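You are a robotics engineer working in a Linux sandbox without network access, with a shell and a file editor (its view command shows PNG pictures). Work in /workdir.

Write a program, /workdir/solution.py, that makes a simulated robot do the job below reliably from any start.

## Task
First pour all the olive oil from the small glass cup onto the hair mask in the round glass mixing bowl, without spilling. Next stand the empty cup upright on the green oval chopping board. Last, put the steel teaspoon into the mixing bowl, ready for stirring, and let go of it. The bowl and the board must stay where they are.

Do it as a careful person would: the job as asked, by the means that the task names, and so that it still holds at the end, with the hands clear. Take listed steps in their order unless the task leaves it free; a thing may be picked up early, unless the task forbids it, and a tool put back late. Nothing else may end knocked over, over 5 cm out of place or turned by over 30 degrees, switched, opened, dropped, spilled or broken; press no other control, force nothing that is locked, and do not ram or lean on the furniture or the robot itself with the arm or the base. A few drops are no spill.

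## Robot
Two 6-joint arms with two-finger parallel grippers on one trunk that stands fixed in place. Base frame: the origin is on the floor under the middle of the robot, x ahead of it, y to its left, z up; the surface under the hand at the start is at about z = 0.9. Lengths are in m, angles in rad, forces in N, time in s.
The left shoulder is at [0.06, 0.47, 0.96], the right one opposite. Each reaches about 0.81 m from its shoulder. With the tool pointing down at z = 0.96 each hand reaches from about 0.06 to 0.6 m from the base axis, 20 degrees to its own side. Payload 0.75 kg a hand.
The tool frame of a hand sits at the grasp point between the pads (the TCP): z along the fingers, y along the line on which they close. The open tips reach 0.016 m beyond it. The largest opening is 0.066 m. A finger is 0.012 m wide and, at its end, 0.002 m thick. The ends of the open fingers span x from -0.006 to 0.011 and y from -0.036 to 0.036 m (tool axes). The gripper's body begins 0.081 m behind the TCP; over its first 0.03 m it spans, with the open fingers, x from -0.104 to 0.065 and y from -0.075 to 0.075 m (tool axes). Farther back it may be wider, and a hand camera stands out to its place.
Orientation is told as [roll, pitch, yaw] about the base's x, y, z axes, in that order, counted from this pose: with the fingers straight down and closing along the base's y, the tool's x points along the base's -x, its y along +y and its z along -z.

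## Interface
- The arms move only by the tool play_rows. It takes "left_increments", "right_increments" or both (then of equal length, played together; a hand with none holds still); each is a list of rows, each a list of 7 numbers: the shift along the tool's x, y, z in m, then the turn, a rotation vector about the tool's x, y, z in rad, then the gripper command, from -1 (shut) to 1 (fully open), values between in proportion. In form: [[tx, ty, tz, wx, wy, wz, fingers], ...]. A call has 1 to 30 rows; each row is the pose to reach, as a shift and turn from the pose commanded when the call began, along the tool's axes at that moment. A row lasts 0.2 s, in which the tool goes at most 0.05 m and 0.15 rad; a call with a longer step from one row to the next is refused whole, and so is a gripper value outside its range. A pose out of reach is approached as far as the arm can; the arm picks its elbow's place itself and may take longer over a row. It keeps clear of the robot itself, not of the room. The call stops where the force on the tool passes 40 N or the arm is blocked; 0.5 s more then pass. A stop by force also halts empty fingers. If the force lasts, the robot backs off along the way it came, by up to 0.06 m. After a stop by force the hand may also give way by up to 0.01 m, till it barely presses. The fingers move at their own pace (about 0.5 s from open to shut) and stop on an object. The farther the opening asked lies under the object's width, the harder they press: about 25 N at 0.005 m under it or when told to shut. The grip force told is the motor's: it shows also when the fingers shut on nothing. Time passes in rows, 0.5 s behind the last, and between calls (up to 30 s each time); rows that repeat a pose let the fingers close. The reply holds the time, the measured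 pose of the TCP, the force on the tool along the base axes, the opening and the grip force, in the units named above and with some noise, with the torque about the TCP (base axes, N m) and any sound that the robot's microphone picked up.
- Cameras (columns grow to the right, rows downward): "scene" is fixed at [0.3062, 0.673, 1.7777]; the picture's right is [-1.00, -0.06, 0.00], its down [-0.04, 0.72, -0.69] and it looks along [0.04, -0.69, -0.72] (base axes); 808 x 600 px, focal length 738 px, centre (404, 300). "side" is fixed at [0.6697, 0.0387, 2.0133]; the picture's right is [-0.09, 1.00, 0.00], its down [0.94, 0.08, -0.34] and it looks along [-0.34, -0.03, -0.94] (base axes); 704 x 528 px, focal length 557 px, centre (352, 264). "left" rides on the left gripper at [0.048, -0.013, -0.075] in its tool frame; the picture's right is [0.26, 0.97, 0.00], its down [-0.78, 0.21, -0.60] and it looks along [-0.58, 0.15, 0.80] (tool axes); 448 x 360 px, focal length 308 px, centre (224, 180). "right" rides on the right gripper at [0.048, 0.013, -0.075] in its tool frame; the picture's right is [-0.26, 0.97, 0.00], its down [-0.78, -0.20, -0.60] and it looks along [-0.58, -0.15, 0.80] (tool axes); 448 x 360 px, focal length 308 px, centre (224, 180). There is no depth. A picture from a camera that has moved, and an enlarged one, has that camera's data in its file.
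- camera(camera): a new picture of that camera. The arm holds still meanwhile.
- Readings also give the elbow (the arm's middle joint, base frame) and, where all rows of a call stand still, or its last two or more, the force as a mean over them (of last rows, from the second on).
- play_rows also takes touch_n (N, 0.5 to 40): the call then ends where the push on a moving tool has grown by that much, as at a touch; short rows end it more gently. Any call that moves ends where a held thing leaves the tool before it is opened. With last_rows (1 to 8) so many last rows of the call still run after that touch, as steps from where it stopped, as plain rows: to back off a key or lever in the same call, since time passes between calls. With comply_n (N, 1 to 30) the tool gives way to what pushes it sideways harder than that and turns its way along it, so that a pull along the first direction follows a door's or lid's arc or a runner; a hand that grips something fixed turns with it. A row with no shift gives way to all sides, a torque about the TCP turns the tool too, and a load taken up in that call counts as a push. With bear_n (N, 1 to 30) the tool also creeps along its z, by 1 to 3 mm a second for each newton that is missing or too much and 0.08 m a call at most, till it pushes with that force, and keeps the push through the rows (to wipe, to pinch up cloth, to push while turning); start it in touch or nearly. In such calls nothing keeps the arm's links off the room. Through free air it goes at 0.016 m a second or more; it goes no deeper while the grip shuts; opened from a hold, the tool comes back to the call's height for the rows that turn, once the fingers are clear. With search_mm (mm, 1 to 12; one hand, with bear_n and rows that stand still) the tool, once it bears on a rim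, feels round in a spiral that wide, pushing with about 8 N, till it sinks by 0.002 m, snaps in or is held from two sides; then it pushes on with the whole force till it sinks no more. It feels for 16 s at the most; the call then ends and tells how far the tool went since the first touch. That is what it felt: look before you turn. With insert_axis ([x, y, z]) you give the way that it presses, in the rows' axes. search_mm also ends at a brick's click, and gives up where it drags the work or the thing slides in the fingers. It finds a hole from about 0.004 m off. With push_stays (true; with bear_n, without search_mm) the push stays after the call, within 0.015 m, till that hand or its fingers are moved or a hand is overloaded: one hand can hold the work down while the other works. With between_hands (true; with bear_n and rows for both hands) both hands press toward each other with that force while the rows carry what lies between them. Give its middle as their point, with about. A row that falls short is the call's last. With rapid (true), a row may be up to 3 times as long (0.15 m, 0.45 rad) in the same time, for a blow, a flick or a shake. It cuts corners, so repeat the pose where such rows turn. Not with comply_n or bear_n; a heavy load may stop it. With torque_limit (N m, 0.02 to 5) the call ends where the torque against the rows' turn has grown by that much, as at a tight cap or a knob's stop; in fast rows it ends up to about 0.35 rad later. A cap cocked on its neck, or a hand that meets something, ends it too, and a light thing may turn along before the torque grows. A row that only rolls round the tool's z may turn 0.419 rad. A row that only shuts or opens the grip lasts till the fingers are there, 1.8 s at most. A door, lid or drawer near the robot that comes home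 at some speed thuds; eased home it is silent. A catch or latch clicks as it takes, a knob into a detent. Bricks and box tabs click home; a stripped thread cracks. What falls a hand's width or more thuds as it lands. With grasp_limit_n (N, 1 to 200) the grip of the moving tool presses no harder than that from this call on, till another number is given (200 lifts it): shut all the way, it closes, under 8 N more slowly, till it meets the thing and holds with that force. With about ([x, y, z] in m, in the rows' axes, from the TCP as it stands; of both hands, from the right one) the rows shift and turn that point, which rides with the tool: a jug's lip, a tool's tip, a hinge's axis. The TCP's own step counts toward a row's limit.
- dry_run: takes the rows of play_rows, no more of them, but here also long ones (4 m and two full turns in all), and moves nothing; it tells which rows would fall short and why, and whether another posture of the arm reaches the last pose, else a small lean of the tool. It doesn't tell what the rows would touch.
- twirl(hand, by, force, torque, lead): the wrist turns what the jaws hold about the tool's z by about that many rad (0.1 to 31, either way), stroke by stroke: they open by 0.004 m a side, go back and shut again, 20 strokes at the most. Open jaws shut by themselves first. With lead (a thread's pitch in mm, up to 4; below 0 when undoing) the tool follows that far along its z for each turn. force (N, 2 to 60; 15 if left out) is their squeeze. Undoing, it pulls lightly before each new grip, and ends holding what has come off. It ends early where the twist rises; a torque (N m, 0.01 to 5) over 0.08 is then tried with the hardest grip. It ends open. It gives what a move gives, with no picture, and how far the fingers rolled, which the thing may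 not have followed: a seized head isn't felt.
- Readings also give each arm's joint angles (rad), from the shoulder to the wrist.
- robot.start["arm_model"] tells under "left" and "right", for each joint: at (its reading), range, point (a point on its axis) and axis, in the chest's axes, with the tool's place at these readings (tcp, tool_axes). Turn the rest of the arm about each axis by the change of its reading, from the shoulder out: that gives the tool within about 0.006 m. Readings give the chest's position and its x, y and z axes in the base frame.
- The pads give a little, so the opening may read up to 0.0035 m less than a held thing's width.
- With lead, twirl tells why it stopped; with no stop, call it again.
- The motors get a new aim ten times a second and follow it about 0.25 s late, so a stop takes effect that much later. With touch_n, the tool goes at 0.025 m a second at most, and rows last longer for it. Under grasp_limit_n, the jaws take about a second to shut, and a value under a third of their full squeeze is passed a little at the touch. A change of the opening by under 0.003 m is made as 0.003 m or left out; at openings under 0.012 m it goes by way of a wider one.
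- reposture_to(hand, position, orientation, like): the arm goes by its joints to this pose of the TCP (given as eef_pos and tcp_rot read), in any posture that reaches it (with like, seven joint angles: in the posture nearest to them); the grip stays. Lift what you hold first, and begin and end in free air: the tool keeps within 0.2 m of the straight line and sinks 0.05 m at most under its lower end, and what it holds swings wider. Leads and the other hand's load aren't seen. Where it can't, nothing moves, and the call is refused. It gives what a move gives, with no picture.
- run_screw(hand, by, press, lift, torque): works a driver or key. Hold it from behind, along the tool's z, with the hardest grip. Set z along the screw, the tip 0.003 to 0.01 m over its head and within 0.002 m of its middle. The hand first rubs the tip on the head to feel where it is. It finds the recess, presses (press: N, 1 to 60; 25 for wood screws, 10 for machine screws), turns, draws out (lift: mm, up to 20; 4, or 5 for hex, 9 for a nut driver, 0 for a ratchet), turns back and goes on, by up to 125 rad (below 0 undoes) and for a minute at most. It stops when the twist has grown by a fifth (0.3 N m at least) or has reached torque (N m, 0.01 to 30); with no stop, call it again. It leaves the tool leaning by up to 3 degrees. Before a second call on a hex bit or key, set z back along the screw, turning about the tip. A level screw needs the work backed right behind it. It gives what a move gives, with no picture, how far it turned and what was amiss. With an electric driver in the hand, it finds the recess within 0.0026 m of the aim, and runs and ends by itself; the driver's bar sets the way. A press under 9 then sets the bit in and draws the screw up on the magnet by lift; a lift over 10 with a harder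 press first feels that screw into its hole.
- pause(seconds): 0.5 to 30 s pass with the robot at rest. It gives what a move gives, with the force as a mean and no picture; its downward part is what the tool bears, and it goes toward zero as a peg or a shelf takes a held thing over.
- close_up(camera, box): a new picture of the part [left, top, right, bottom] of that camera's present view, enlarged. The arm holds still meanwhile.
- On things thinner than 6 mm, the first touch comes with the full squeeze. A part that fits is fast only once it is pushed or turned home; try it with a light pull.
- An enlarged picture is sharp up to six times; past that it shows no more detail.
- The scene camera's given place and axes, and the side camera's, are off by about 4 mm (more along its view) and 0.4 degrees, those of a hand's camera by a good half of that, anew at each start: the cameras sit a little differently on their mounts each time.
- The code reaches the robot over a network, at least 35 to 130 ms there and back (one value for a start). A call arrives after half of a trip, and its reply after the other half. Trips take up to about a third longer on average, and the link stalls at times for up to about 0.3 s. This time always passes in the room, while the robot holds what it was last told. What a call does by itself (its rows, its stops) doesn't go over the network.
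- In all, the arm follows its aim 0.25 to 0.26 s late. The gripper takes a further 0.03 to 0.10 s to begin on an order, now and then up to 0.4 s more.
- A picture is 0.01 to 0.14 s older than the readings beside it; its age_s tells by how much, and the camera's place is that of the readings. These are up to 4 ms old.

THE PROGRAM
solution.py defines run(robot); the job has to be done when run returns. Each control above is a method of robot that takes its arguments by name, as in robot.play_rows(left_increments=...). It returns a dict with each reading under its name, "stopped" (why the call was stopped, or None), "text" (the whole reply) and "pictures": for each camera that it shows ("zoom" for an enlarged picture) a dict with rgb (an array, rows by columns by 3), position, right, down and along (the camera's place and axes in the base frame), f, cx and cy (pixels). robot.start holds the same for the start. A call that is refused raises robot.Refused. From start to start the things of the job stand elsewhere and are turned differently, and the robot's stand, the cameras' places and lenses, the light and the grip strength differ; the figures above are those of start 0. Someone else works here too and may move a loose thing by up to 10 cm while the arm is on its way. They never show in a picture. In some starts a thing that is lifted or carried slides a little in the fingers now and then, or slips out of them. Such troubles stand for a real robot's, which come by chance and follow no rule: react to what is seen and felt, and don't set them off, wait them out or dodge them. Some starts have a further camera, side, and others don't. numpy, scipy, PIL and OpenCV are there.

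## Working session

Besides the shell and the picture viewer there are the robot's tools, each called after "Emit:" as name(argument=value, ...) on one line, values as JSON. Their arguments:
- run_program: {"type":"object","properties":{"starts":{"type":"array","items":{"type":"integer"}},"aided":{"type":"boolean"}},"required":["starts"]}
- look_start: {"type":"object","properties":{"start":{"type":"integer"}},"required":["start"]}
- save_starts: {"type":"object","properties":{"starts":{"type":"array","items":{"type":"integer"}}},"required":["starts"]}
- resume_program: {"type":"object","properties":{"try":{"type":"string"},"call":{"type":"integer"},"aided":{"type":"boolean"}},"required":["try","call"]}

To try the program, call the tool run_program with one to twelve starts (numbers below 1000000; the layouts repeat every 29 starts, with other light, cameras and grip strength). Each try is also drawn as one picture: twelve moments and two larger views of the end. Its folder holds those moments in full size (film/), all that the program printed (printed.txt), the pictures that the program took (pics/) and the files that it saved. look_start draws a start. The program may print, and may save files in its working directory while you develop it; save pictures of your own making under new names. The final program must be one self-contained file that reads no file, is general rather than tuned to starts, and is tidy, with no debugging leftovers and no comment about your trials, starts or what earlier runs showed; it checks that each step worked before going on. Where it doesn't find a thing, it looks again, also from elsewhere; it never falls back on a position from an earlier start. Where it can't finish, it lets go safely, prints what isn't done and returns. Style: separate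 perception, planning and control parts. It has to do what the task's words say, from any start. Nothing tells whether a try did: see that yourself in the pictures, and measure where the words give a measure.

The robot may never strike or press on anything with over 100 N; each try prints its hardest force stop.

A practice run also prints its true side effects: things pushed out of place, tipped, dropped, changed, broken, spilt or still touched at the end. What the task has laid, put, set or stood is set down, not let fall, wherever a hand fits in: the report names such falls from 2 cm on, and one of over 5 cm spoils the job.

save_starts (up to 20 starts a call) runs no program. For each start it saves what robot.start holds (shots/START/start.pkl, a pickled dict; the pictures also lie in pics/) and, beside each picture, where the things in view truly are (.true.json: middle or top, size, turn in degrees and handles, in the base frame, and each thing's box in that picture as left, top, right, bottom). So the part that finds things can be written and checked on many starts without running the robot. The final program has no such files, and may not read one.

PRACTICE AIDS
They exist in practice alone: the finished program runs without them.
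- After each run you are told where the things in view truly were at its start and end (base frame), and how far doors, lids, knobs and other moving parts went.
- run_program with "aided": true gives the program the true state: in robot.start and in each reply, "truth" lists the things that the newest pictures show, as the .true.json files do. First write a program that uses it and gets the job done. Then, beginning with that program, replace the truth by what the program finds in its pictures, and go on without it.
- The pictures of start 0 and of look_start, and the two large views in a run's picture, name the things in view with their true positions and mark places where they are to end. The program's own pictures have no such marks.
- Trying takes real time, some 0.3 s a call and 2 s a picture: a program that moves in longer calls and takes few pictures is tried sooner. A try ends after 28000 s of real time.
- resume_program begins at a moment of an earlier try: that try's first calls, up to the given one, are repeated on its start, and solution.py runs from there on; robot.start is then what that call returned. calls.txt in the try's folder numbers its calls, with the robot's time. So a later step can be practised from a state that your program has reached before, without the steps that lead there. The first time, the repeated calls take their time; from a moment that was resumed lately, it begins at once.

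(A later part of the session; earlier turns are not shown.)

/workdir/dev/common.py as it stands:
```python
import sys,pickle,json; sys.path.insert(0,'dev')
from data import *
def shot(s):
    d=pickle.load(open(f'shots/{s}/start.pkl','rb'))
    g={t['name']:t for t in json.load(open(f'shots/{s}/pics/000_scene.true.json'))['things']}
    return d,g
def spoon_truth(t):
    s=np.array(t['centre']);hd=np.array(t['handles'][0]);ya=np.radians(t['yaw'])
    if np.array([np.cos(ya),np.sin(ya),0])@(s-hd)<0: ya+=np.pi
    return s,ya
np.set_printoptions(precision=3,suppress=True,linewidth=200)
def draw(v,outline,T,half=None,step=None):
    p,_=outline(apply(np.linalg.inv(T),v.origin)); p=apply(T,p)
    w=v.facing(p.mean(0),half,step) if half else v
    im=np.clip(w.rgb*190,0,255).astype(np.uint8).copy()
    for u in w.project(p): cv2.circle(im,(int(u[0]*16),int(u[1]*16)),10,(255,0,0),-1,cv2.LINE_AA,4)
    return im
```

```bash
cd /workdir && cat src/c_planning.py src/d_control.py
```

```text
# ======================================================================================
# Planning: poses and paths that the arm reaches and that keep clear of things.
# A hold is the pose of the held thing in the tool frame.
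# ======================================================================================

class Trouble(Exception):
    """A step did not go as planned."""


class Missing(Trouble):
    """Trying the step again would not help."""


class Kinematics:
    """Closed form model of an arm. Its joints: waist, upper arm and forearm elevation, roll, bend, twist."""

    def __init__(self, model, chest):
        points = np.array(model["point"]) + chest
        self.shoulder = points[1]
        self.upper = np.linalg.norm(points[3] - points[1])
        self.fore = np.linalg.norm(points[5] - points[3])
        self.hand = np.linalg.norm(np.array(model["tcp"]) + chest - points[5])

    def wrist(self, poses):
        return poses[..., :3, 3] - self.hand * poses[..., :3, 2] - self.shoulder

    def slack(self, poses):
        return self.upper + self.fore - np.linalg.norm(self.wrist(poses), axis=-1)

    def joints(self, poses):
        x, y, z = np.moveaxis(self.wrist(poses), -1, 0)
        out, span = np.hypot(x, y), np.sqrt(x * x + y * y + z * z)
        cosine = (self.upper ** 2 + span ** 2 - self.fore ** 2) / (2 * self.upper * span)
        upper = np.arctan2(z, out) + np.arccos(np.clip(cosine, -1, 1))
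        fore = np.arctan2(z - self.upper * np.sin(upper), out - self.upper * np.cos(upper))
        waist = np.arctan2(y, x)
        forearm = Rotation.from_euler("ZY", np.column_stack([waist.ravel(), -fore.ravel()])).as_matrix()
        R = np.swapaxes(forearm.reshape(*waist.shape, 3, 3), -1, -2) @ poses[..., :3, :3]
        roll, twist = np.arctan2(R[..., 1, 2], -R[..., 2, 2]), np.arctan2(R[..., 0, 1], -R[..., 0, 0])
        return np.stack([waist, upper, fore, roll, np.arccos(np.clip(R[..., 0, 2], -1, 1)), twist], -1)

    def tool(self, joints):
        waist, upper, fore, roll, bend, twist = joints
        forearm = Rotation.from_euler("ZY", [waist, -fore]).as_matrix()
        R = forearm @ Rotation.from_euler("XYZ", [roll, bend + np.pi / 2, twist]).as_matrix()
        elbow = self.shoulder + self.upper * (np.cos(upper) * heading(waist) + np.sin(upper) * UP)
        return pose(R, elbow + self.fore * forearm[:, 0] + self.hand * R[:, 2])

    def room(self, paths):
        """How far each pose of the paths is from the arm's limits: 1 and more is easy, under 0 is beyond them."""
        q, slack = self.joints(paths), self.slack(paths)
        jump = np.abs(np.diff(q, axis=-2, prepend=q[..., :1, :])).max(-1)
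        return np.min([(slack - 0.004) / 0.035, (q[..., 1] - 0.17) / 0.1, (3.03 - np.abs(q[..., 3])) / 0.3,
                       (q[..., 4] - 0.15) / 0.35, (2.18 - q[..., 4]) / 0.15, (3.03 - np.abs(q[..., 5])) / 0.1,
                       (2.0 - jump) / 0.5], axis=0)


def block(xs, ys, zs):
    return np.array(list(product(xs, ys, zs)), float)


HAND = np.vstack([block([0], [-0.02, 0.02], [0.016]),
                  block([-0.012, 0.012], [-0.034, 0.034], [-0.02]),
                  block([-0.02, 0.02], [-0.046, 0.046], [-0.05]),
                  block([-0.04, 0, 0.035], np.linspace(-0.075, 0.075, 7), [-0.081, -0.13]),
                  block([-0.104, -0.07], [-0.025, 0.025], [-0.081, -0.13]),
                  block([0.035, 0.065], [-0.035, 0, 0.035], [-0.066, -0.09, -0.115]),
                  circle(0.04, -0.17, 8), circle(0.04, -0.23, 8)])
BODIES = {"cup": np.vstack([circle(CUP_FOOT, 0, 12), circle(CUP_RIM, CUP_HEIGHT, 12)]),
          "spoon": np.column_stack([SPOON_X, np.zeros(len(SPOON_X)), SPOON_Z])}
# Things to keep clear of, as upright tubes: inner radius, outer radius, height.
TUBES = {"bowl": [(0.072, 0.085, BOWL_HEIGHT), (-1, 0.085, MASK_LEVEL)],
         "cup": [(-1, 0.04, CUP_HEIGHT + BOARD_HEIGHT)],
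         "jug": [(-1, 0.11, 0.225)]}

# The height of a thing's point to look at, and the camera's distance from it.
LOOKS = {"bowl": (0.06, 0.28), "cup": (0.04, 0.22), "spoon": (0, 0.26), "board": (0, 0.34)}

Hold = namedtuple("Hold", "name pose")

RIM_PINCH_DEPTH, RIM_PINCH_RADIUS = 0.004, 0.035
CUP_LIP = np.array([0, -CUP_RIM, CUP_HEIGHT])
POUR_TILTS = np.radians(np.arange(25, 116, 5))
POUR_GAP = 0.025
SPOON_GRIP = np.array([-0.012, 0, 0.016])
SPOON_TIP = np.array([0.062, 0, 0.004])
SPOON_SLOPE, SPOON_LEAN = np.radians([46, 40])


def hand_axes(azimuth, pitch):
    """Fingers pointing down, then pitched towards the azimuth; they close across it."""
    return turn(azimuth * UP) @ turn([0, -pitch, 0]) @ DOWN_AXES


def rim_pinch(pitch):
    """The tool's pose, in the cup's frame, when it pinches the wall on the cup's +y side."""
    return pose(turn([-CUP_FLARE, 0, 0]) @ hand_axes(0, pitch), [0, RIM_PINCH_RADIUS, CUP_HEIGHT - RIM_PINCH_DEPTH])


class Planner:
    """Chooses the motions of one arm among the things whose places are known."""

    def __init__(self, kinematics, places):
        self.kin, self.places = kinematics, places

    def azimuth(self, place):
        return bearing(place[:3, 3] - self.kin.shoulder)

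    def clearance(self, paths, points, ignore):
        world = points @ np.swapaxes(paths[..., :3, :3], -1, -2) + paths[..., None, :3, 3]
        gaps = [] if "counter" in ignore else [world[..., 2] - TABLE_Z]
        for name, tubes in TUBES.items():
            if name in self.places and name not in ignore:
                r = np.linalg.norm(world[..., :2] - self.places[name][:2, 3], axis=-1)
                for inner, outer, height in tubes:
                    aside, above = np.maximum(r - outer, inner - r), world[..., 2] - TABLE_Z - height
                    outside = np.hypot(np.maximum(aside, 0), np.maximum(above, 0))
                    gaps.append(outside + np.minimum(np.maximum(aside, above), 0))
        return np.min(gaps, axis=0).min(-1) if gaps else np.ones(paths.shape[:-2])

    def cheapest(self, what, options, margin=0.04, hold=None, ignore=()):
        """Of options (cost, path, result), the result whose path is cheap, easy for the arm and clear of things."""
        costs, paths, results = zip(*options)
        paths, points = np.array(paths), HAND
        if hold:
            points, ignore = np.vstack([HAND, apply(hold.pose, BODIES[hold.name])]), (*ignore, hold.name)
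        room = np.array([self.kin.room(paths), self.clearance(paths, points, ignore) / margin]).min(-1)
        costs = costs + 4 * (np.maximum(1 - room, 0) ** 2).sum(0) + np.where(room.min(0) < 0, np.inf, 0)
        if np.isinf(costs.min()):
            raise Trouble(f"no free way to {what}")
        return results[costs.argmin()]

    def above(self, start, height):
        """The pose this much higher, drawn towards the shoulder where the arm would be too short for it."""
        poses = [shifted(start, height * UP - draw * heading(self.azimuth(start))) for draw in np.linspace(0, 0.08, 9)]
        return next((T for T in poses if self.kin.slack(T) > 0.02), poses[-1])

    def transit(self, start, goal, hold=None):
        """A path by the joints, arched upwards as far as needed."""
        a, b = self.kin.joints(np.array([start, goal]))
        options = []
        for arch in (0, 0.1, 0.2, 0.35, 0.5):
            lift = np.array([0, arch, arch, 0, 0, 0])
            path = [self.kin.tool(a + s * (b - a) + np.sin(np.pi * s) * lift) for s in np.linspace(0, 1, 25)[1:-1]]
            options.append((arch, path[2:-2], path + [goal]))
        return self.cheapest("move the hand", options, 0.05, hold)

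    def look(self, place, name, hold):
        """A tool pose whose camera has the named thing at the place in view, clear of the fingers."""
        height, reach = LOOKS[name]
        options = []
        for yaw, pitch, far in product((0, -0.4, 0.4), (0.1, 0.3, 0.45, 0.6, 0.8), (1, 0.85)):
            sight = np.array([0.048, 0, -0.075]) + far * reach * np.array([-0.39, 0, 0.92])
            T = pinned(hand_axes(self.azimuth(place) + yaw, pitch), sight, place[:3, 3] + height * UP)
            options.append((abs(yaw) + abs(pitch - 0.3) + 3 * (1 - far), [T], T))
        return self.cheapest("look from above", options, 0.06, hold)

    def cup_pinch(self, cup, bowl):
        """The pinch, in the cup's frame, and the direction to come from, such that the bowl stays in reach."""
        options = []
        for yaw, pitch in product(np.linspace(-0.9, 0.9, 13), np.radians([32, 38, 44])):
            azimuth, pinch = self.azimuth(cup) + yaw, rim_pinch(pitch)
            grasp = pose(turn(azimuth * UP), cup[:3, 3]) @ pinch
            pouring = pour_pose(bowl, Hold("cup", inverse(pinch)), self.azimuth(bowl) - 0.4, POUR_TILTS[0], 0.02)
            path = [grasp, shifted(grasp, 0.06 * UP), shifted(grasp, -0.1 * grasp[:3, 2])]
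            strain = max(0, 0.7 - self.kin.room(np.array([pouring]))[0])
            options.append((0.5 * abs(yaw) + pitch + 2 * strain, path, (pinch, azimuth)))
        return self.cheapest("reach the cup", options, 0.025, ignore=("cup", "counter"))

    def pour(self, bowl, hold):
        """The tool's poses from the first to the last tilt of the cup over the bowl."""
        options = []
        for yaw, short in product(np.linspace(-1.2, 0.6, 13), np.linspace(0, 0.04, 5)):
            path = [pour_pose(bowl, hold, self.azimuth(bowl) + yaw, tilt, short) for tilt in POUR_TILTS]
            options.append((0.3 * abs(yaw + 0.3) + 1000 * short ** 2, path, path))
        return self.cheapest("pour", options, 0.03, hold, ignore=("bowl",))

    def carry(self, start, goal, hold):
        """A path on which the held thing goes over everything in between and is not tilted on the way."""
        options = []
        for rise, draw in product((0, 0.03, 0.06, 0.09, 0.12), (0, 0.04, 0.08)):
            top = max(start[2, 3], goal[2, 3])
            path = []
            for s in np.linspace(0, 1, 25)[1:]:
                T, arch = blend(start, goal, s), np.sin(np.pi * s) ** 0.5 if s < 1 else 0
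                inward = -heading(self.azimuth(T))
                path.append(shifted(T, arch * (min(rise, top + 0.03 - T[2, 3]) * UP + draw * inward)))
            options.append((2 * rise + 4 * draw, path[2:-2], path))
        return self.cheapest(f"carry the {hold.name}", options, 0.03, hold, ignore=("counter",))

    def set_down(self, spot, hold):
        """The tool's pose with the held cup upright on the spot."""
        options = []
        for yaw in np.linspace(-1.2, 1.2, 17):
            T = pose(turn((self.azimuth(spot) + yaw) * UP), spot[:3, 3]) @ inverse(hold.pose)
            path = [shifted(T, -0.02 * UP), shifted(T, 0.09 * UP)]
            options.append((0.3 * abs(yaw + 0.4), path, T))
        return self.cheapest("set the cup down", options, 0.03, hold, ignore=("counter",))

    def spoon_pinch(self, spoon):
        """The tool's pose, in the spoon's frame, when it pinches the handle with its camera on the head's side."""
        options = []
        for yaw, pitch in product(np.linspace(-0.24, 0.24, 7), (-0.3, -0.15, 0, 0.15, 0.3)):
            pinch = pinned(hand_axes(np.pi + yaw, pitch), [0, 0, SPOON_GRIP[2]], SPOON_GRIP * [1, 1, 0])
            grasp = spoon @ pinch
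            options.append((2 * abs(yaw) + 3 * abs(pitch), [grasp, shifted(grasp, 0.1 * UP)], pinch))
        return self.cheapest("reach the spoon", options, 0.025, ignore=("counter",))

    def spoon_azimuth(self, bowl, hold):
        """The direction in which the spoon's handle is to lean on the bowl's rim."""
        options = []
        for yaw in np.linspace(-1.2, 1.2, 17):
            T = spoon_rest(bowl, self.azimuth(bowl) + yaw) @ inverse(hold.pose)
            path = [T, over_bowl(T, self.azimuth(bowl) + yaw, 0.04), over_bowl(T, self.azimuth(bowl) + yaw, 0.1)]
            options.append((0.3 * abs(yaw), path, self.azimuth(bowl) + yaw))
        return self.cheapest("put the spoon in", options, 0.03, hold, ignore=("counter", "bowl"))


def pour_pose(bowl, hold, azimuth, tilt, short):
    """The tool's pose with the cup tilted sideways, its lip over the bowl's middle or this much short of it."""
    R = turn(azimuth * UP) @ turn([tilt, 0, 0])
    lip = apply(bowl, BOWL_HEIGHT * UP) + turn(azimuth * UP) @ [-short, -0.008, 0]
    T = pinned(R, CUP_LIP, lip) @ inverse(hold.pose)
    lowest = apply(T, np.vstack([HAND, apply(hold.pose, BODIES["cup"])]))[:, 2].min()
    return shifted(T, (lip[2] + POUR_GAP - lowest) * UP)


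def over_bowl(rest, azimuth, height):
    """A pose on the spoon's way down into the bowl, which leads away from the rim."""
    return shifted(rest, height * (UP - 0.3 * heading(azimuth)))


def spoon_rest(bowl, azimuth, slope=SPOON_SLOPE):
    """The spoon's pose with its tip on the bowl's floor and its handle just over the rim."""
    R = turn((azimuth + np.pi) * UP) @ turn([0, slope, 0])
    return bowl @ pinned(R, SPOON_TIP, (BOWL_FLOOR + 0.005) * UP)


# ======================================================================================
# Control: one arm. Its soft joints trail the aim, so moves carry the present lag along.
# ======================================================================================

FULL_OPENING = 0.066
THINNEST_HOLD = 0.001
PROBE_STEP = 0.0035
ROW_TIME = 0.2


class Arm:
    def __init__(self, robot, side, places):
        self.robot, self.side, self.reply = robot, side, robot.start
        self.plan = Planner(Kinematics(robot.start["arm_model"][side], robot.start["chest position"]), places)
        self.home = pose(DOWN_AXES, self.plan.kin.shoulder + [0.24, 0, 0.2])
        self.aim, self.opening = self.tool, FULL_OPENING
        self.hold = self.pickup = None

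    @property
    def tool(self):
        R = Rotation.from_euler("xyz", self.reply[f"{self.side}_tcp_rot"]).as_matrix() @ DOWN_AXES
        return pose(R, self.reply[f"{self.side}_eef_pos"])

    @property
    def width(self):
        return self.reply[f"{self.side}_grip_width"]

    def view(self):
        return View(self.robot.camera(camera=self.side)["pictures"][self.side])

    def play(self, aims):
        """Goes through the aims, one a row, and notices when it is stopped or loses its load."""
        for first in range(0, len(aims), 30):
            batch, grip = aims[first:first + 30], 2 * self.opening / FULL_OPENING - 1
            steps = [inverse(self.aim) @ T for T in batch]
            rows = [[*D[:3, 3].tolist(), *turn_vector(D[:3, :3]).tolist(), grip] for D in steps]
            try:
                self.reply = self.robot.play_rows(**{f"{self.side}_increments": rows})
            except self.robot.Refused as refusal:
                raise Trouble(f"a move was refused: {refusal}") from refusal
            halted = self.reply["stopped"] or "out of reach" in self.reply["text"]
            self.aim = self.tool if halted else batch[-1]
            if self.hold and (self.width < THINNEST_HOLD or "left the tool" in (self.reply["stopped"] or "")):
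                name, self.hold = self.hold.name, None
                self.plan.places[name] = pose(np.eye(3), [*self.tool[:2, 3], TABLE_Z])
                raise Trouble(f"the {name} slipped out of the fingers")
            if halted:
                raise Trouble(self.reply["stopped"] or "a pose was out of reach")

    def follow(self, path, speed=0.1, rate=0.5, keep_lag=True):
        """Follows the poses, starting and ending gently."""
        lag, twist = self.aim[:3, 3] - self.tool[:3, 3], self.aim[:3, :3] @ self.tool[:3, :3].T
        if keep_lag and np.linalg.norm(lag) < 0.04:
            path = [pose(twist @ T[:3, :3], T[:3, 3] + lag) for T in path]
        path = [self.aim, *path]
        times = np.cumsum([0] + [max(distance(A, B) / speed, angle(A, B) / rate, 1e-6) for A, B in zip(path, path[1:])])
        s = np.linspace(0, 1, int(times[-1] * 1.5 / ROW_TIME) + 2)[1:]
        marks = np.interp(s * s * (3 - 2 * s) * times[-1], times, np.arange(len(path)))
        legs = np.minimum(marks.astype(int), len(path) - 2)
        self.play([blend(path[i], path[i + 1], mark - i) for i, mark in zip(legs, marks)])

    def reach(self, goal, speed=0.08, tolerance=0.002, tries=4):
        """Goes straight to the goal and corrects until the readings agree with it."""
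        for _ in range(tries):
            if distance(self.tool, goal) < tolerance and angle(self.tool, goal) < 0.025:
                break
            self.follow([goal], speed)

    def rise(self, height):
        self.reach(self.plan.above(self.tool, height), 0.06, 0.008, 2)

    def travel(self, goal):
        self.follow(self.plan.transit(self.tool, goal, self.hold), 0.12 if self.hold else 0.2, 0.7, keep_lag=False)

    def carry(self, goal):
        self.follow(self.plan.carry(self.tool, goal, self.hold))

    def touch_down(self, free, depth):
        """Sinks by free, then in small steps until the hand stays behind; it then rests there lightly."""
        self.follow([shifted(self.tool, -free * UP)], 0.04)
        lags = [self.aim[2, 3] - self.tool[2, 3]]
        for _ in range(int(depth / PROBE_STEP)):
            self.play([shifted(self.aim, -PROBE_STEP * share * UP) for share in (0.5, 1)])
            lags.append(self.aim[2, 3] - self.tool[2, 3])
            if len(lags) > 2 and lags[-2] - lags[-1] > 0.8 * PROBE_STEP:
                self.play([shifted(self.aim, (lags[-3] - lags[-1]) * UP)])
                return
        raise Trouble("no support was felt under the hand")

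    def grasp(self, hold, widest):
        self.opening = 0
        self.play([self.aim] * 5)
        if not THINNEST_HOLD < self.width < widest:
            raise Trouble(f"the fingers did not close on the {hold.name} as they should")
        self.hold, self.pickup = hold, self.tool

    def release(self, opening):
        if self.hold:
            self.plan.places[self.hold.name] = self.tool @ self.hold.pose
        self.hold, self.opening = None, opening
        self.play([self.aim] * 5)
```

```bash
cd /workdir && cat src/e_task.py dev/devwrap.py dev/ed.py
```

```text
# ======================================================================================
# The job
# ======================================================================================

TRIES = 5
DRIP_TIME = 4
CUP_OPENING, SPOON_OPENING = 0.036, 0.032


class Job:
    def __init__(self, robot):
        self.robot, self.places, self.sightings = robot, {}, {}
        self.left, self.right = Arm(robot, "left", self.places), Arm(robot, "right", self.places)
        self.cameras = [name for name in ("scene", "side") if name in robot.start["pictures"]]
        self.pour_target, self.tipped, self.leaning = None, False, None

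    # ---- Looking

    def fixed_views(self):
        return {name: View(self.robot.camera(camera=name)["pictures"][name]) for name in self.cameras}

    def survey(self, *kinds):
        """Updates the places of those things that the fixed cameras show."""
        views = self.fixed_views()
        for kind in kinds:
            found = {camera: find(view, kind, FIXED_SPREAD) for camera, view in views.items()}
            found = {camera: sighting for camera, sighting in found.items() if sighting}
            if found:
                self.sightings[kind.name] = {camera: sighting.pose for camera, sighting in found.items()}
                self.places[kind.name] = max(found.values(), key=lambda s: s.merit).pose
        if "jug" not in self.places and "bowl" in self.places:
            jug = find_jug(views.values(), [self.places[name] for name in ("bowl", "cup") if name in self.places])
            if jug is not None:
                self.places["jug"] = jug

    def bowl_shift(self):
        """How far the bowl has been moved since the last survey, each fixed camera compared with itself."""
        before, views, shifts = self.sightings.get("bowl", {}), self.fixed_views(), []
        for camera, place in before.items():
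            stayed = fit_outline(views[camera], BOWL, place, FIXED_SPREAD)
            shifts.append((stayed.score * stayed.seen + 0.02, stayed.pose[:3, 3] - place[:3, 3]))
            sighting = find(views[camera], BOWL, FIXED_SPREAD, place)
            if sighting:
                moved = fit_outline(views[camera], BOWL, sighting.pose, FIXED_SPREAD)
                shifts.append((moved.score * moved.seen, moved.pose[:3, 3] - place[:3, 3]))
        shift = max(shifts, key=lambda s: s[0])[1] * [1, 1, 0] if shifts else np.zeros(3)
        if np.linalg.norm(shift) < 0.012:
            return None
        self.sightings["bowl"] = {camera: shifted(place, shift) for camera, place in before.items()}
        self.places["bowl"] = shifted(self.places["bowl"], shift)
        return shift

    def spots(self, arm, kind):
        """Where to look for a thing: where it was, where the fixed cameras see it now, then all over the counter."""
        if kind.name in self.places:
            yield self.places[kind.name]
        if kind.patch:
            if not arm.hold:
                arm.travel(arm.home)
            self.survey(kind)
            if kind.name in self.places:
                yield self.places[kind.name]
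        side = np.sign(arm.home[1, 3])
        for y, x in product((0.2, 0.05, 0.35, -0.1, 0.5), (0.38, 0.52)):
            yield pose(np.eye(3), [x, side * y, TABLE_Z])

    def look_at(self, arm, kind, spot):
        """The pose of the thing near the spot as the hand's camera shows it, or None."""
        spot = pose(np.eye(3), [*spot[:2, 3], TABLE_Z])
        try:
            goal = arm.plan.look(spot, kind.name, arm.hold)
        except Trouble:
            return None
        arm.opening = arm.opening if arm.hold else FULL_OPENING
        arm.travel(goal)
        view = arm.view()
        sighting = find(view, kind, HAND_SPREAD, spot)
        if not sighting and kind is CUP:
            sighting = find(view, EMPTY_CUP, HAND_SPREAD, spot)
        return sighting.pose if sighting else None

    def sight(self, arm, kind):
        """The thing's pose, measured by the hand's camera with the thing in the middle of its view."""
        for spot in self.spots(arm, kind):
            place = self.look_at(arm, kind, spot)
            if place is not None and distance(place, spot) > 0.05:
                place = self.look_at(arm, kind, place)
            if place is not None:
                self.places[kind.name] = place
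                return place
        raise Missing(f"the {kind.name} was not found")

    def recheck(self, arm, kind, guess, spread):
        place = confirm(arm.view(), kind, guess, spread)
        if place is None:
            raise Trouble(f"the {kind.name} is not where it was expected")
        return place

    def check_hold(self, arm, kind):
        """Measures how the thing now lies in the fingers, as it may have slid. Gives the view."""
        view = arm.view()
        for scale in (1, 2.5):
            place = confirm(view, kind, arm.tool @ arm.hold.pose, np.multiply(scale, HELD_SPREADS[kind.name]), arm.tool)
            if place is not None:
                arm.hold = Hold(kind.name, inverse(arm.tool) @ place)
                return view
        raise Trouble(f"the {kind.name} does not show in the fingers")

    # ---- The cup

    def take_cup(self):
        arm = self.left
        cup = self.sight(arm, EMPTY_CUP if self.tipped else CUP)
        pinch, azimuth = arm.plan.cup_pinch(cup, self.places["bowl"])
        cup = upright(cup, CUP_HEIGHT, azimuth)
        backward = 0.2 * UP - (cup @ pinch)[:3, 2]
        arm.opening = CUP_OPENING
        arm.travel(shifted(cup @ pinch, 0.09 * backward))
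        for back, spread in ((0.05, HAND_SPREAD), (0, CLOSE_SPREAD)):
            arm.reach(shifted(cup @ pinch, back * backward), 0.05, 0.003)
            cup = self.recheck(arm, CUP, cup, (*spread[:3], 0.02, 0.02, 0.001))
        arm.reach(cup @ pinch, 0.03)
        arm.grasp(Hold("cup", inverse(pinch)), 0.014)
        arm.rise(0.04)
        self.check_hold(arm, CUP)

    def bring_cup_over_bowl(self):
        arm = self.left
        for _ in range(TRIES):
            arm.carry(arm.plan.pour(self.pour_target, arm.hold)[0])
            shift = self.bowl_shift()
            if shift is None:
                return
            self.pour_target = shifted(self.pour_target, shift)
        raise Trouble("the bowl does not stay in one place")

    def tip_cup(self):
        arm = self.left
        self.check_hold(arm, CUP)
        path = arm.plan.pour(self.pour_target, arm.hold)
        arm.reach(path[0], 0.05, 0.006, 2)
        for first in range(1, len(path), 3):
            arm.follow(path[first:first + 3], rate=0.3)
        self.tipped = True
        self.robot.pause(seconds=DRIP_TIME)
        arm.rise(0.025)
        arm.follow([shifted(T, 0.01 * UP) for T in path[-2:len(path) // 3:-1]])

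    def bring_cup_over_board(self):
        arm = self.left
        rest = arm.plan.set_down(shifted(self.places["board"], BOARD_HEIGHT * UP), arm.hold)
        if distance(arm.tool, rest) > 0.08:
            arm.carry(shifted(rest, 0.06 * UP))
        arm.reach(shifted(rest, 0.04 * UP), 0.05, 0.006, 2)

    def pour_oil(self):
        arm = self.left
        self.survey(BOWL, BOARD, *([] if self.tipped else [CUP]))
        if "board" not in self.places:
            self.sight(arm, BOARD)
        if not arm.hold:
            self.pour_target = upright(self.sight(arm, BOWL), BOWL_HEIGHT)
            self.take_cup()
        for _ in range(3):
            if self.tipped and oil_share(self.check_hold(arm, CUP), arm.tool @ arm.hold.pose) < 0.15:
                return
            self.bring_cup_over_bowl()
            self.tip_cup()
            self.survey(BOARD)
            self.bring_cup_over_board()
        raise Missing("oil stays in the cup")

    def stand_cup(self):
        arm = self.left
        if not arm.hold:
            self.take_cup()
        self.bring_cup_over_board()
        arm.touch_down(0.016, 0.06)
        arm.release(CUP_OPENING)
        arm.rise(0.06)
        cup = self.sight(arm, EMPTY_CUP)
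        arm.travel(arm.home)
        self.survey(BOARD)
        x, y, _ = apply(inverse(self.places["board"]), apply(cup, CUP_HEIGHT * UP))
        if cup[2, 2] < np.cos(0.25) or not oval(0.075, 0.065)(x, y):
            raise Trouble("the cup does not stand in the middle of the board")

    # ---- The spoon

    def take_spoon(self):
        arm = self.right
        spoon = on_counter(self.sight(arm, SPOON))
        pinch = arm.plan.spoon_pinch(spoon)
        arm.travel(shifted(spoon @ pinch, 0.11 * UP + 0.05 * spoon[:3, 0]))
        spoon = on_counter(self.recheck(arm, SPOON, spoon, FLAT_SPREAD))
        arm.opening = SPOON_OPENING
        arm.follow([shifted(spoon @ pinch, 0.07 * UP)], 0.08)
        arm.reach(shifted(spoon @ pinch, 0.03 * UP), 0.05, 0.004)
        spoon = on_counter(self.recheck(arm, SPOON, spoon, FLAT_SPREAD))
        arm.reach(shifted(spoon @ pinch, 0.02 * UP), 0.03, 0.003, 2)
        arm.touch_down(0.008, 0.035)
        for _ in range(3):
            lying = inverse(arm.tool) @ self.recheck(arm, SPOON, spoon, FLAT_SPREAD)
            aside = apply(lying, SPOON_GRIP * [1, 1, 0])[1]
            if abs(aside) < 0.002:
                break
            arm.reach(shifted(arm.tool, aside * arm.tool[:3, 1]), 0.02, 0.001, 2)
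        arm.grasp(Hold("spoon", inverse(pinch)), 0.012)
        arm.rise(0.08)
        self.check_hold(arm, SPOON)

    def lean_spoon(self, bowl):
        """Lets the held spoon down until its tip is on the bowl's floor, and leans it on the rim."""
        arm = self.right
        azimuth = self.leaning = arm.plan.spoon_azimuth(bowl, arm.hold)
        arm.travel(over_bowl(spoon_rest(bowl, azimuth) @ inverse(arm.hold.pose), azimuth, 0.1))
        if self.bowl_shift() is not None:
            raise Trouble("the bowl has been moved")
        self.check_hold(arm, SPOON)
        rest = spoon_rest(bowl, azimuth) @ inverse(arm.hold.pose)
        arm.reach(over_bowl(rest, azimuth, 0.04), 0.05, 0.004, 3)
        arm.reach(rest, 0.03, 0.003, 2)
        arm.release(0.024)
        arm.rise(0.07)

    def spoon_in_bowl(self):
        """Whether the handle shows leaning on the rim, about where it was to be put."""
        arm = self.right
        arm.opening = FULL_OPENING
        arm.travel(arm.plan.look(shifted(self.places["bowl"], 0.04 * heading(self.leaning)), "bowl", None))
        bowl, turns = upright(self.places["bowl"], BOWL_HEIGHT, 0), (0, 0.25, -0.25, 0.5, -0.5, 0.75, -0.75)
        return shows_handle(arm.view(), [spoon_rest(bowl, self.leaning + a, SPOON_LEAN) for a in turns])

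    def put_spoon(self):
        arm = self.right
        if arm.hold or self.leaning is None or not self.spoon_in_bowl():
            self.survey(BOWL, *([] if arm.hold else [SPOON]))
            bowl = upright(self.sight(arm, BOWL), BOWL_HEIGHT, 0)
            if not arm.hold:
                self.take_spoon()
            self.lean_spoon(bowl)
            if not self.spoon_in_bowl():
                raise Trouble("the spoon does not show in the bowl")
        arm.travel(arm.home)

    # ---- Going on and giving up

    def step_back(self, arm):
        """Frees an empty hand from whatever it is at, and lifts the hand."""
        try:
            if not arm.hold and arm.opening < SPOON_OPENING:
                arm.release(SPOON_OPENING)
            if arm.tool[2, 3] < TABLE_Z + 0.17:
                arm.rise(0.08)
        except Trouble:
            pass

    def attempt(self, step, arm):
        """Does the step, beginning anew after a mishap. Gives None, or the reason why it stays undone."""
        for _ in range(TRIES):
            try:
                return step()
            except Missing as missing:
                return missing
            except Trouble as trouble:
                reason = trouble
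                self.step_back(arm)
        return reason

    def put_back(self, arm):
        """Sets a held thing down where it was taken, and takes the hand away."""
        if arm.hold:
            arm.carry(shifted(arm.pickup, 0.04 * UP))
            arm.touch_down(0.016, 0.08)
            arm.release(CUP_OPENING)
            arm.rise(0.07)
        if distance(arm.tool, arm.home) > 0.04:
            arm.travel(arm.home)


def run(robot):
    job = Job(robot)
    steps = [("pour the oil onto the hair mask", job.pour_oil, job.left),
             ("stand the cup on the board", job.stand_cup, job.left),
             ("put the teaspoon into the bowl", job.put_spoon, job.right)]
    for arm in (job.right, job.left):
        job.attempt(lambda: job.put_back(arm), arm)
    for number, (_, step, arm) in enumerate(steps):
        reason = job.attempt(step, arm)
        if reason:
            job.attempt(lambda: job.put_back(arm), arm)
            print(f"Not done ({reason}): " + "; ".join(name for name, _, _ in steps[number:]))
            return
    print("Done: the oil is poured, the cup stands on the board, the teaspoon is in the bowl.")


# ---- dev wrapper
import pickle, sys, traceback
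np.set_printoptions(precision=4, suppress=True, linewidth=200)
LOG = []
HIDE_SIDE = False
class Logged:
    def __init__(self, robot):
        self._r = robot; self.start = dict(robot.start); self.Refused = robot.Refused
        self._add("start", {}, robot.start)
        if HIDE_SIDE: self.start["pictures"] = {k: v for k, v in robot.start["pictures"].items() if k != "side"}
    def _add(self, name, kw, r):
        e = {k: v for k, v in r.items() if k not in ("pictures", "text")}
        e["pictures"] = {c: {k: v for k, v in p.items() if k != "rgb"} for c, p in r["pictures"].items()}
        st = [f for f in traceback.extract_stack()[:-2] if f.filename.endswith("solution.py")]
        e["call"], e["kw"], e["text"], e["fits"], e["notes"] = name, kw, r["text"], [], []
        e["where"] = [f"{f.name}:{f.lineno}" for f in st]
        LOG.append(e)
    def __getattr__(self, name):
        def f(**kw):
            r = getattr(self._r, name)(**kw); self._add(name, kw, r); return r
        return f
_fit, _run, _play, _Tinit = fit_outline, run, Arm.play, Trouble.__init__
def fit_outline(view, kind, guess, spread, pivot=None):
    f = _fit(view, kind, guess, spread, pivot)
    LOG[-1]["fits"].append(dict(kind=kind.name, guess=guess, spread=spread, pose=f.pose, score=f.score, seen=f.seen, origin=view.origin))
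    return f
_oil = oil_share
def oil_share(view, cup):
    x = _oil(view, cup); LOG[-1]["notes"].append("oil %.2f" % x); return x
def _p(self, aims, **o):
    try: return _play(self, aims, **o)
    finally: LOG[-1].update(side=self.side, aim=self.aim, hold=self.hold and tuple(self.hold), places=dict(self.plan.places))
Arm.play = _p
def _t(self, *a):
    _Tinit(self, *a); LOG[-1]["notes"].append(str(a[0])); print("trouble at", len(LOG) - 1, str(a[0])[:100])
Trouble.__init__ = _t
def run(robot):
    try: _run(Logged(robot))
    finally: pickle.dump(LOG, open("log.pkl", "wb"))
def sub(p,*pairs):
    s=open(p).read()
    for a,b in pairs:
        assert s.count(a)==1,(p,a,s.count(a)); s=s.replace(a,b)
    open(p,'w').write(s)
def between(p,a,b,new):
    s=open(p).read(); i=s.index(a); j=s.index(b,i) if b else len(s)
    open(p,'w').write(s[:i]+new+s[j:])
```

```bash
cd /workdir && cat dev/rep.py dev/show.py && python3 dev/rep.py 012_start25 | cut -c1-220 | head -70
```

```text
import sys
for f in 'a_geometry b_perception c_planning'.split(): exec(open(f'src/{f}.py').read())
exec(open('dev/common.py').read())
NAMES={'cup':'small glass cup','bowl':'glass mixing bowl','board':'oval chopping board','spoon':'teaspoon'}
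def tool(r,side): return pose(Rotation.from_euler('xyz',r[side+'_tcp_rot']).as_matrix()@DOWN_AXES,r[side+'_eef_pos'])
def mm(v): return '['+' '.join('%d'%round(x*1000) for x in v)+']'
def tr(e,k):
    for t in e.get('truth',[]) or []:
        if t['name']==NAMES[k]: return t
def where(e): return '>'.join(w.split(':')[0] for w in e['where'] if w.split(':')[0] not in('run','play','_p','follow','view','f','<listcomp>','attempt','fixed_views'))
if __name__=='__main__':
    run=sys.argv[1]; lo,hi=(int(sys.argv[2]),int(sys.argv[3])) if len(sys.argv)>2 else (0,9999)
    L=pickle.load(open(f'runs/{run}/log.pkl','rb'))
    for i,e in enumerate(L):
        if not lo<=i<=hi: continue
        o=f"{i} {where(e)[-34:]} {e['kw'].get('camera','')}"
        if 'side' in e:
            s=e['side']; T=tool(e,s); o+=f" t{e['t']:.0f} {mm(T[:3,3])} lag{mm(e['aim'][:3,3]-T[:3,3])} w{e[s+'_grip_width']*1000:.1f} Fz{e[s+'_contact_force'][2]:.0f}"+(' STOP' if e['stopped'] else '')
            t=tr(e,'cup' if s=='left' else 'spoon')
            if t: o+=f" | {mm(t['centre'])} tilt {t['tilt']} z{mm(t['foot_top_z'])}"
        for f in e['fits']:
            if f['score']<.09 and len(e['fits'])>1: continue
            d=f['pose']@inverse(f['guess']); c={'cup':[0,0,.051],'bowl':[0,0,.07],'spoon':[0,0,0]}[f['kind']]
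            o+=f" {{{f['kind']} {f['score']:.2f} {f['seen']:.2f} {mm(apply(f['pose'],c))} d{mm(apply(f['pose'],c)-apply(f['guess'],c))} r{np.degrees(turn_vector(d[:3,:3])).round().astype(int)}}}"
        print(o,*e['notes'])
import sys
exec(open('dev/rep.py').read().split("if __name__")[0])
KINDS={'cup':CUP,'bowl':BOWL,'spoon':SPOON}
# show.py cols width run:i,j,k run:...
ims=[];lab=[]
for a in sys.argv[3:]:
    run,idx=a.split(':'); L=load('runs/'+run)
    for i in map(int,idx.split(',')):
        e=L[i]
        for c,p in e['pictures'].items():
            v=View(p); im=p['rgb'].copy(); sc=''
            fits=[f for x in L[i:i+2] for f in x['fits'] if np.allclose(f['origin'],v.origin)] if c in('scene','side') else e['fits']
            for f in fits:
                if f['score']<.09 and len(fits)>1: continue
                pts,_=KINDS[f['kind']].outline(apply(inverse(f['pose']),v.origin)); sc+=' %.2f'%f['score']
                for u in v.project(apply(f['pose'],pts)):
                    if abs(u).max()<2000: cv2.circle(im,(int(u[0]*16),int(u[1]*16)),16,(255,0,0),-1,cv2.LINE_AA,4)
            if c in('scene','side'):
                u=v.project(np.array([.44,-.05,.95])).astype(int); im=im[max(0,u[1]-140):u[1]+140,max(0,u[0]-175):u[0]+175]
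            ims.append(im); lab.append(f"{run[-7:]} {i}{sc}")
grid(ims,int(sys.argv[1]),int(sys.argv[2]),labels=lab)
0  
1 pour_oil>survey scene {bowl 0.15 1.00 [447 -76 971] d[-2 1 1] r[0 0 1]} {cup 0.14 1.00 [512 102 952] d[-1 4 1] r[ 0  0 -1]}
2 pour_oil>sight>look_at>travel  t6 [369 36 1093] lag[0 -1 5] w66.0 Fz-6 | [515 108 925] tilt 0 z[900 951]
3 pour_oil>sight>look_at left {bowl 0.17 0.93 [447 -79 974] d[-1 8 4] r[-2  0  0]}
4 _oil>take_cup>sight>look_at>travel  t8 [454 145 1047] lag[1 3 4] w66.0 Fz6 | [515 108 925] tilt 0 z[900 951]
5 pour_oil>take_cup>sight>look_at left {cup 0.24 1.00 [514 102 953] d[-2 3 2] r[-2 -1 -1]}
6 pour_oil>take_cup>travel  t10 [503 175 1013] lag[0 2 18] w36.0 Fz0 | [515 108 925] tilt 0 z[900 951]
7 pour_oil>take_cup>reach  t12 [517 159 1011] lag[3 -3 2] w36.0 Fz1 | [515 108 925] tilt 0 z[900 951]
8 pour_oil>take_cup>reach  t13 [520 153 994] lag[1 -2 3] w36.0 Fz1 | [515 108 925] tilt 0 z[900 951]
9 pour_oil>take_cup>recheck left {cup 0.17 0.75 [519 107 953] d[5 4 1] r[-1  1  0]}
10 pour_oil>take_cup>reach  t16 [546 132 948] lag[0 -3 3] w36.0 Fz0 | [515 108 925] tilt 0 z[900 951]
11 pour_oil>take_cup>recheck left {cup 0.24 0.46 [519 106 951] d[1 0 -2] r[ 0 -3  0]}
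12 pour_oil>take_cup>reach  t17 [547 128 945] lag[-2 -1 5] w36.0 Fz3 | [515 108 925] tilt 0 z[900 951]
13 pour_oil>take_cup>reach  t18 [545 129 941] lag[-2 -1 12] w36.0 Fz0 | [515 108 925] tilt 0 z[900 951]
14 pour_oil>take_cup>reach  t18 [545 131 939] lag[-1 -2 20] w36.0 Fz-3 | [515 108 925] tilt 0 z[900 951]
15 pour_oil>take_cup>reach  t20 [543 128 942] lag[1 0 25] w36.0 Fz-8 | [515 108 925] tilt 0 z[900 951]
16 pour_oil>take_cup>grasp  t22 [544 129 944] lag[0 -1 23] w7.4 Fz-0 | [516 109 926] tilt 3 z[899 954]
17 pour_oil>take_cup>rise>reach  t23 [544 129 977] lag[0 -1 30] w6.5 Fz-10 | [518 108 958] tilt 5 z[928 988]
18 pour_oil>take_cup>check_hold left {cup 0.27 0.40 [522 103 985] d[4 -3 4] r[-7 -8  2]}
19 pour_oil>bring_cup_over_bowl>carry  t28 [464 6 1095] lag[0 0 0] w0.0 Fz1 STOP | [548 16 934] tilt 68 z[883 984] the cup slipped out of the fingers
20 step_back>release  t29 [464 7 1095] lag[0 0 0] w31.9 Fz-1 | [548 16 934] tilt 69 z[883 984]
21 pour_oil>survey scene {bowl 0.14 1.00 [446 -76 970] d[-3 1 0] r[ 0  0 -2]} {cup 0.11 1.00 [556 -2 954] d[-8 -1 3] r[ 0  0 -1]} {cup 0.09 0.94 [657 556 952] d[-12 5 1] r[0 0 3]}
22 pour_oil>sight>look_at>travel  t32 [371 32 1088] lag[-3 2 10] w66.0 Fz6 | [548 16 934] tilt 69 z[883 984]
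23 pour_oil>sight>look_at left {bowl 0.17 0.92 [446 -79 969] d[-1 4 -1] r[-1  0  0]}
24 _oil>take_cup>sight>look_at>travel  t34 [413 65 1055] lag[3 -3 -4] w66.0 Fz-9 | [548 16 934] tilt 69 z[883 984]
25 pour_oil>take_cup>sight>look_at left {cup 0.10 0.64 [420 -77 940] d[26 -13 -11] r[0 2 1]} {cup 0.13 0.62 [449 -49 967] d[20 15 16] r[-3  2 -2]} {cup 0.14 0.60 [447 -45 971] d[18 -17 20] r[-2  3 -3]} {cup 0.12 0.62 [45
26 _oil>take_cup>sight>look_at>travel  t42 [479 90 1037] lag[1 0 1] w66.0 Fz5 | [548 16 934] tilt 69 z[883 984]
27 pour_oil>take_cup>sight>look_at left {cup 0.14 0.42 [509 -33 971] d[33 7 20] r[-2  1 -2]} {cup 0.12 0.48 [503 -26 976] d[27 -21 25] r[ 0  1 -2]} {cup 0.10 0.55 [464 35 964] d[-12 6 13] r[-2  0  2]} {cup 0.11 0.55 [464
28 step_back>rise>reach  t50 [479 91 1125] lag[1 -2 -7] w66.0 Fz-14 | [548 16 934] tilt 69 z[883 984]
29 step_back>rise>reach  t51 [480 92 1119] lag[0 -4 -9] w66.0 Fz-6 | [548 16 934] tilt 69 z[883 984]
30 pour_oil>survey scene {bowl 0.14 1.00 [446 -75 970] d[-3 2 0] r[0 0 2]} {cup 0.10 1.00 [554 1 954] d[-10 -1 3] r[0 0 1]}
31 pour_oil>sight>look_at>travel  t55 [371 33 1086] lag[-2 2 11] w66.0 Fz8 | [548 16 934] tilt 69 z[883 984]
32 pour_oil>sight>look_at left {bowl 0.17 0.93 [447 -79 971] d[-1 3 1] r[-1  0 -1]}
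33 _oil>take_cup>sight>look_at>travel  t58 [549 -7 1006] lag[3 -2 -4] w66.0 Fz-2 | [548 16 934] tilt 69 z[883 984]
34 pour_oil>take_cup>sight>look_at left {cup 0.17 0.27 [592 -162 960] d[26 -2 9] r[-1  3  1]} {cup 0.11 0.76 [562 -124 959] d[-4 2 8] r[ 2 -1  0]} {cup 0.12 0.66 [560 -120 962] d[-6 -29 11] r[ 1 -2  1]} {cup 0.15 0.73 [6
35 _oil>take_cup>sight>look_at>travel  t66 [499 66 1012] lag[1 4 11] w66.0 Fz2 | [548 16 934] tilt 69 z[883 984]
36 pour_oil>take_cup>sight>look_at left {cup 0.10 0.77 [627 52 942] d[12 -11 -9] r[-1  2 -2]} {cup 0.20 0.44 [477 -76 937] d[-28 -6 -14] r[-1  3  2]} {cup 0.23 0.40 [470 -63 945] d[-35 -28 -6] r[0 2 1]} {cup 0.13 0.81 [5
37 step_back>rise>reach  t75 [497 71 1110] lag[2 -2 -6] w66.0 Fz-12 | [548 16 934] tilt 69 z[883 984]
38 step_back>rise>reach  t76 [501 67 1093] lag[1 -3 -7] w66.0 Fz-11 | [548 16 934] tilt 69 z[883 984]
39 pour_oil>survey scene {bowl 0.14 1.00 [446 -74 969] d[-3 3 -1] r[0 0 2]} {cup 0.11 1.00 [554 0 953] d[-10 -2 2] r[0 0 1]}
40 pour_oil>sight>look_at>travel  t80 [371 32 1088] lag[-3 3 9] w66.0 Fz6 | [548 16 934] tilt 69 z[883 984]
41 pour_oil>sight>look_at left {bowl 0.17 0.92 [447 -79 971] d[-1 3 1] r[-1  0  0]}
42 _oil>take_cup>sight>look_at>travel  t83 [562 45 1007] lag[3 -1 -6] w66.0 Fz1 | [548 16 934] tilt 69 z[883 984]
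43 pour_oil>take_cup>sight>look_at left {cup 0.11 0.69 [562 -160 937] d[21 -25 -14] r[2 1 0]} {cup 0.10 0.88 [552 -101 943] d[12 -2 -8] r[ 3  1 -4]} {cup 0.10 0.92 [542 -50 955] d[1 14 4] r[ 0 -1  3]} {cup 0.09 0.92 [541
44 ur_oil>take_cup>sight>spots>travel  t94 [304 472 1157] lag[-4 -2 3] w66.0 Fz8 | [548 16 934] tilt 69 z[883 984]
45 ur_oil>take_cup>sight>spots>survey scene {cup 0.10 1.00 [554 1 952] d[-10 -1 1] r[0 0 1]} {cup 0.09 0.94 [657 555 952] d[-12 4 1] r[0 0 3]}
46 _oil>take_cup>sight>look_at>travel  t99 [564 46 1009] lag[0 -2 -7] w66.0 Fz-1 | [548 16 934] tilt 69 z[883 984]
47 pour_oil>take_cup>sight>look_at left {cup 0.10 0.71 [557 -145 943] d[16 -11 -8] r[-2  2  1]} {cup 0.09 0.91 [548 -92 943] d[7 7 -8] r[ 5  1 -1]} {cup 0.13 0.69 [575 -76 964] d[34 -12 13] r[ 3 -1  2]} {cup 0.09 0.93 [5
48 _oil>take_cup>sight>look_at>travel  t107 [581 -5 1007] lag[0 -2 -5] w66.0 Fz-3 | [548 16 934] tilt 69 z[883 984]
49 pour_oil>take_cup>sight>look_at left {cup 0.11 0.67 [629 -143 936] d[31 14 -15] r[1 1 3]} {cup 0.16 0.47 [615 -114 973] d[17 7 22] r[-1 -3  1]} {cup 0.14 0.72 [632 -79 954] d[34 8 3] r[-1  0 -1]} {cup 0.15 0.73 [627 -
50 step_back>rise>reach  t115 [548 25 1064] lag[-3 2 17] w66.0 Fz4 | [548 16 934] tilt 69 z[883 984]
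51 step_back>rise>reach  t116 [544 28 1081] lag[-3 2 23] w66.0 Fz-8 | [548 16 934] tilt 69 z[883 984]
52 pour_oil>survey scene {bowl 0.14 1.00 [446 -75 970] d[-3 2 0] r[0 0 2]} {cup 0.11 1.00 [555 -1 954] d[-9 0 3] r[0 0 4]}
53 pour_oil>sight>look_at>travel  t120 [371 32 1088] lag[-3 3 9] w66.0 Fz3 | [548 16 934] tilt 69 z[883 984]
54 pour_oil>sight>look_at left {bowl 0.17 0.93 [447 -78 970] d[-1 4 0] r[-1  0  0]} no free way to look from above
55 ur_oil>take_cup>sight>spots>travel  t125 [305 474 1156] lag[-5 -4 4] w66.0 Fz8 | [548 16 934] tilt 69 z[883 984]
56 ur_oil>take_cup>sight>spots>survey scene {cup 0.10 1.00 [554 0 953] d[-10 1 2] r[0 0 1]} no free way to look from above
57 _oil>take_cup>sight>look_at>travel  t128 [324 249 1059] lag[0 -2 -9] w66.0 Fz6 | [548 16 934] tilt 69 z[883 984]
58 pour_oil>take_cup>sight>look_at left {cup 0.12 0.39 [325 265 947] d[15 30 -4] r[ 1  0 -3]} {cup 0.15 0.29 [325 289 950] d[15 19 -1] r[1 0 2]} {cup 0.11 0.43 [334 261 935] d[-11 26 -16] r[ 1  0 -2]} {cup 0.16 0.31 [332
59 _oil>take_cup>sight>look_at>travel  t135 [451 238 1055] lag[5 -1 -4] w66.0 Fz-6 | [548 16 934] tilt 69 z[883 984]
60 pour_oil>take_cup>sight>look_at left {cup 0.09 0.59 [452 141 941] d[2 -24 -10] r[0 1 2]} {cup 0.13 0.67 [521 148 961] d[36 18 10] r[-2  0  3]} {cup 0.14 0.69 [526 147 959] d[41 -18 8] r[-1  3  0]} {cup 0.13 0.73 [536 
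61 _oil>take_cup>sight>look_at>travel  t141 [462 192 1055] lag[1 -4 -4] w66.0 Fz-8 | [548 16 934] tilt 69 z[883 984]
62 pour_oil>take_cup>sight>look_at left {cup 0.10 0.66 [497 62 947] d[43 -14 -4] r[0 2 6]} {cup 0.10 0.66 [497 61 946] d[8 -15 -5] r[ 0  1 -1]} {cup 0.10 0.96 [514 140 970] d[25 29 19] r[ 1  0 -1]} {cup 0.11 0.96 [515 13
63 _oil>take_cup>sight>look_at>travel  t147 [338 106 1044] lag[-3 2 7] w66.0 Fz5 | [548 16 934] tilt 69 z[883 984]
64 pour_oil>take_cup>sight>look_at left {cup 0.10 0.35 [332 -31 958] d[22 -11 7] r[ 1  1 -1]} {cup 0.10 0.38 [336 -33 952] d[-9 -13 1] r[0 1 1]} {cup 0.14 1.00 [407 -47 977] d[27 -27 26] r[ 7 -3  0]} {cup 0.13 1.00 [411 
65 _oil>take_cup>sight>look_at>travel  t153 [369 24 1056] lag[0 -5 -6] w66.0 Fz-10 | [548 16 934] tilt 69 z[883 984]
66 pour_oil>take_cup>sight>look_at left {cup 0.15 0.27 [320 -106 954] d[-20 5 3] r[ 0 -1  1]} {cup 0.19 0.25 [318 -97 963] d[-22 -21 12] r[ 2 -1  1]} {cup 0.13 0.44 [314 -41 945] d[-26 0 -6] r[ 0 -1  0]} {cup 0.14 0.43 [
67 pour_oil>take_cup>travel  t160 [519 71 998] lag[0 1 15] w36.0 Fz0 | [548 16 934] tilt 69 z[883 984]
68 pour_oil>take_cup>reach  t162 [536 56 997] lag[1 -4 -5] w36.0 Fz-1 | [548 16 934] tilt 69 z[883 984]
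69 pour_oil>take_cup>reach  t163 [536 49 977] lag[1 -2 -6] w36.0 Fz-0 | [548 16 934] tilt 69 z[883 984]
```

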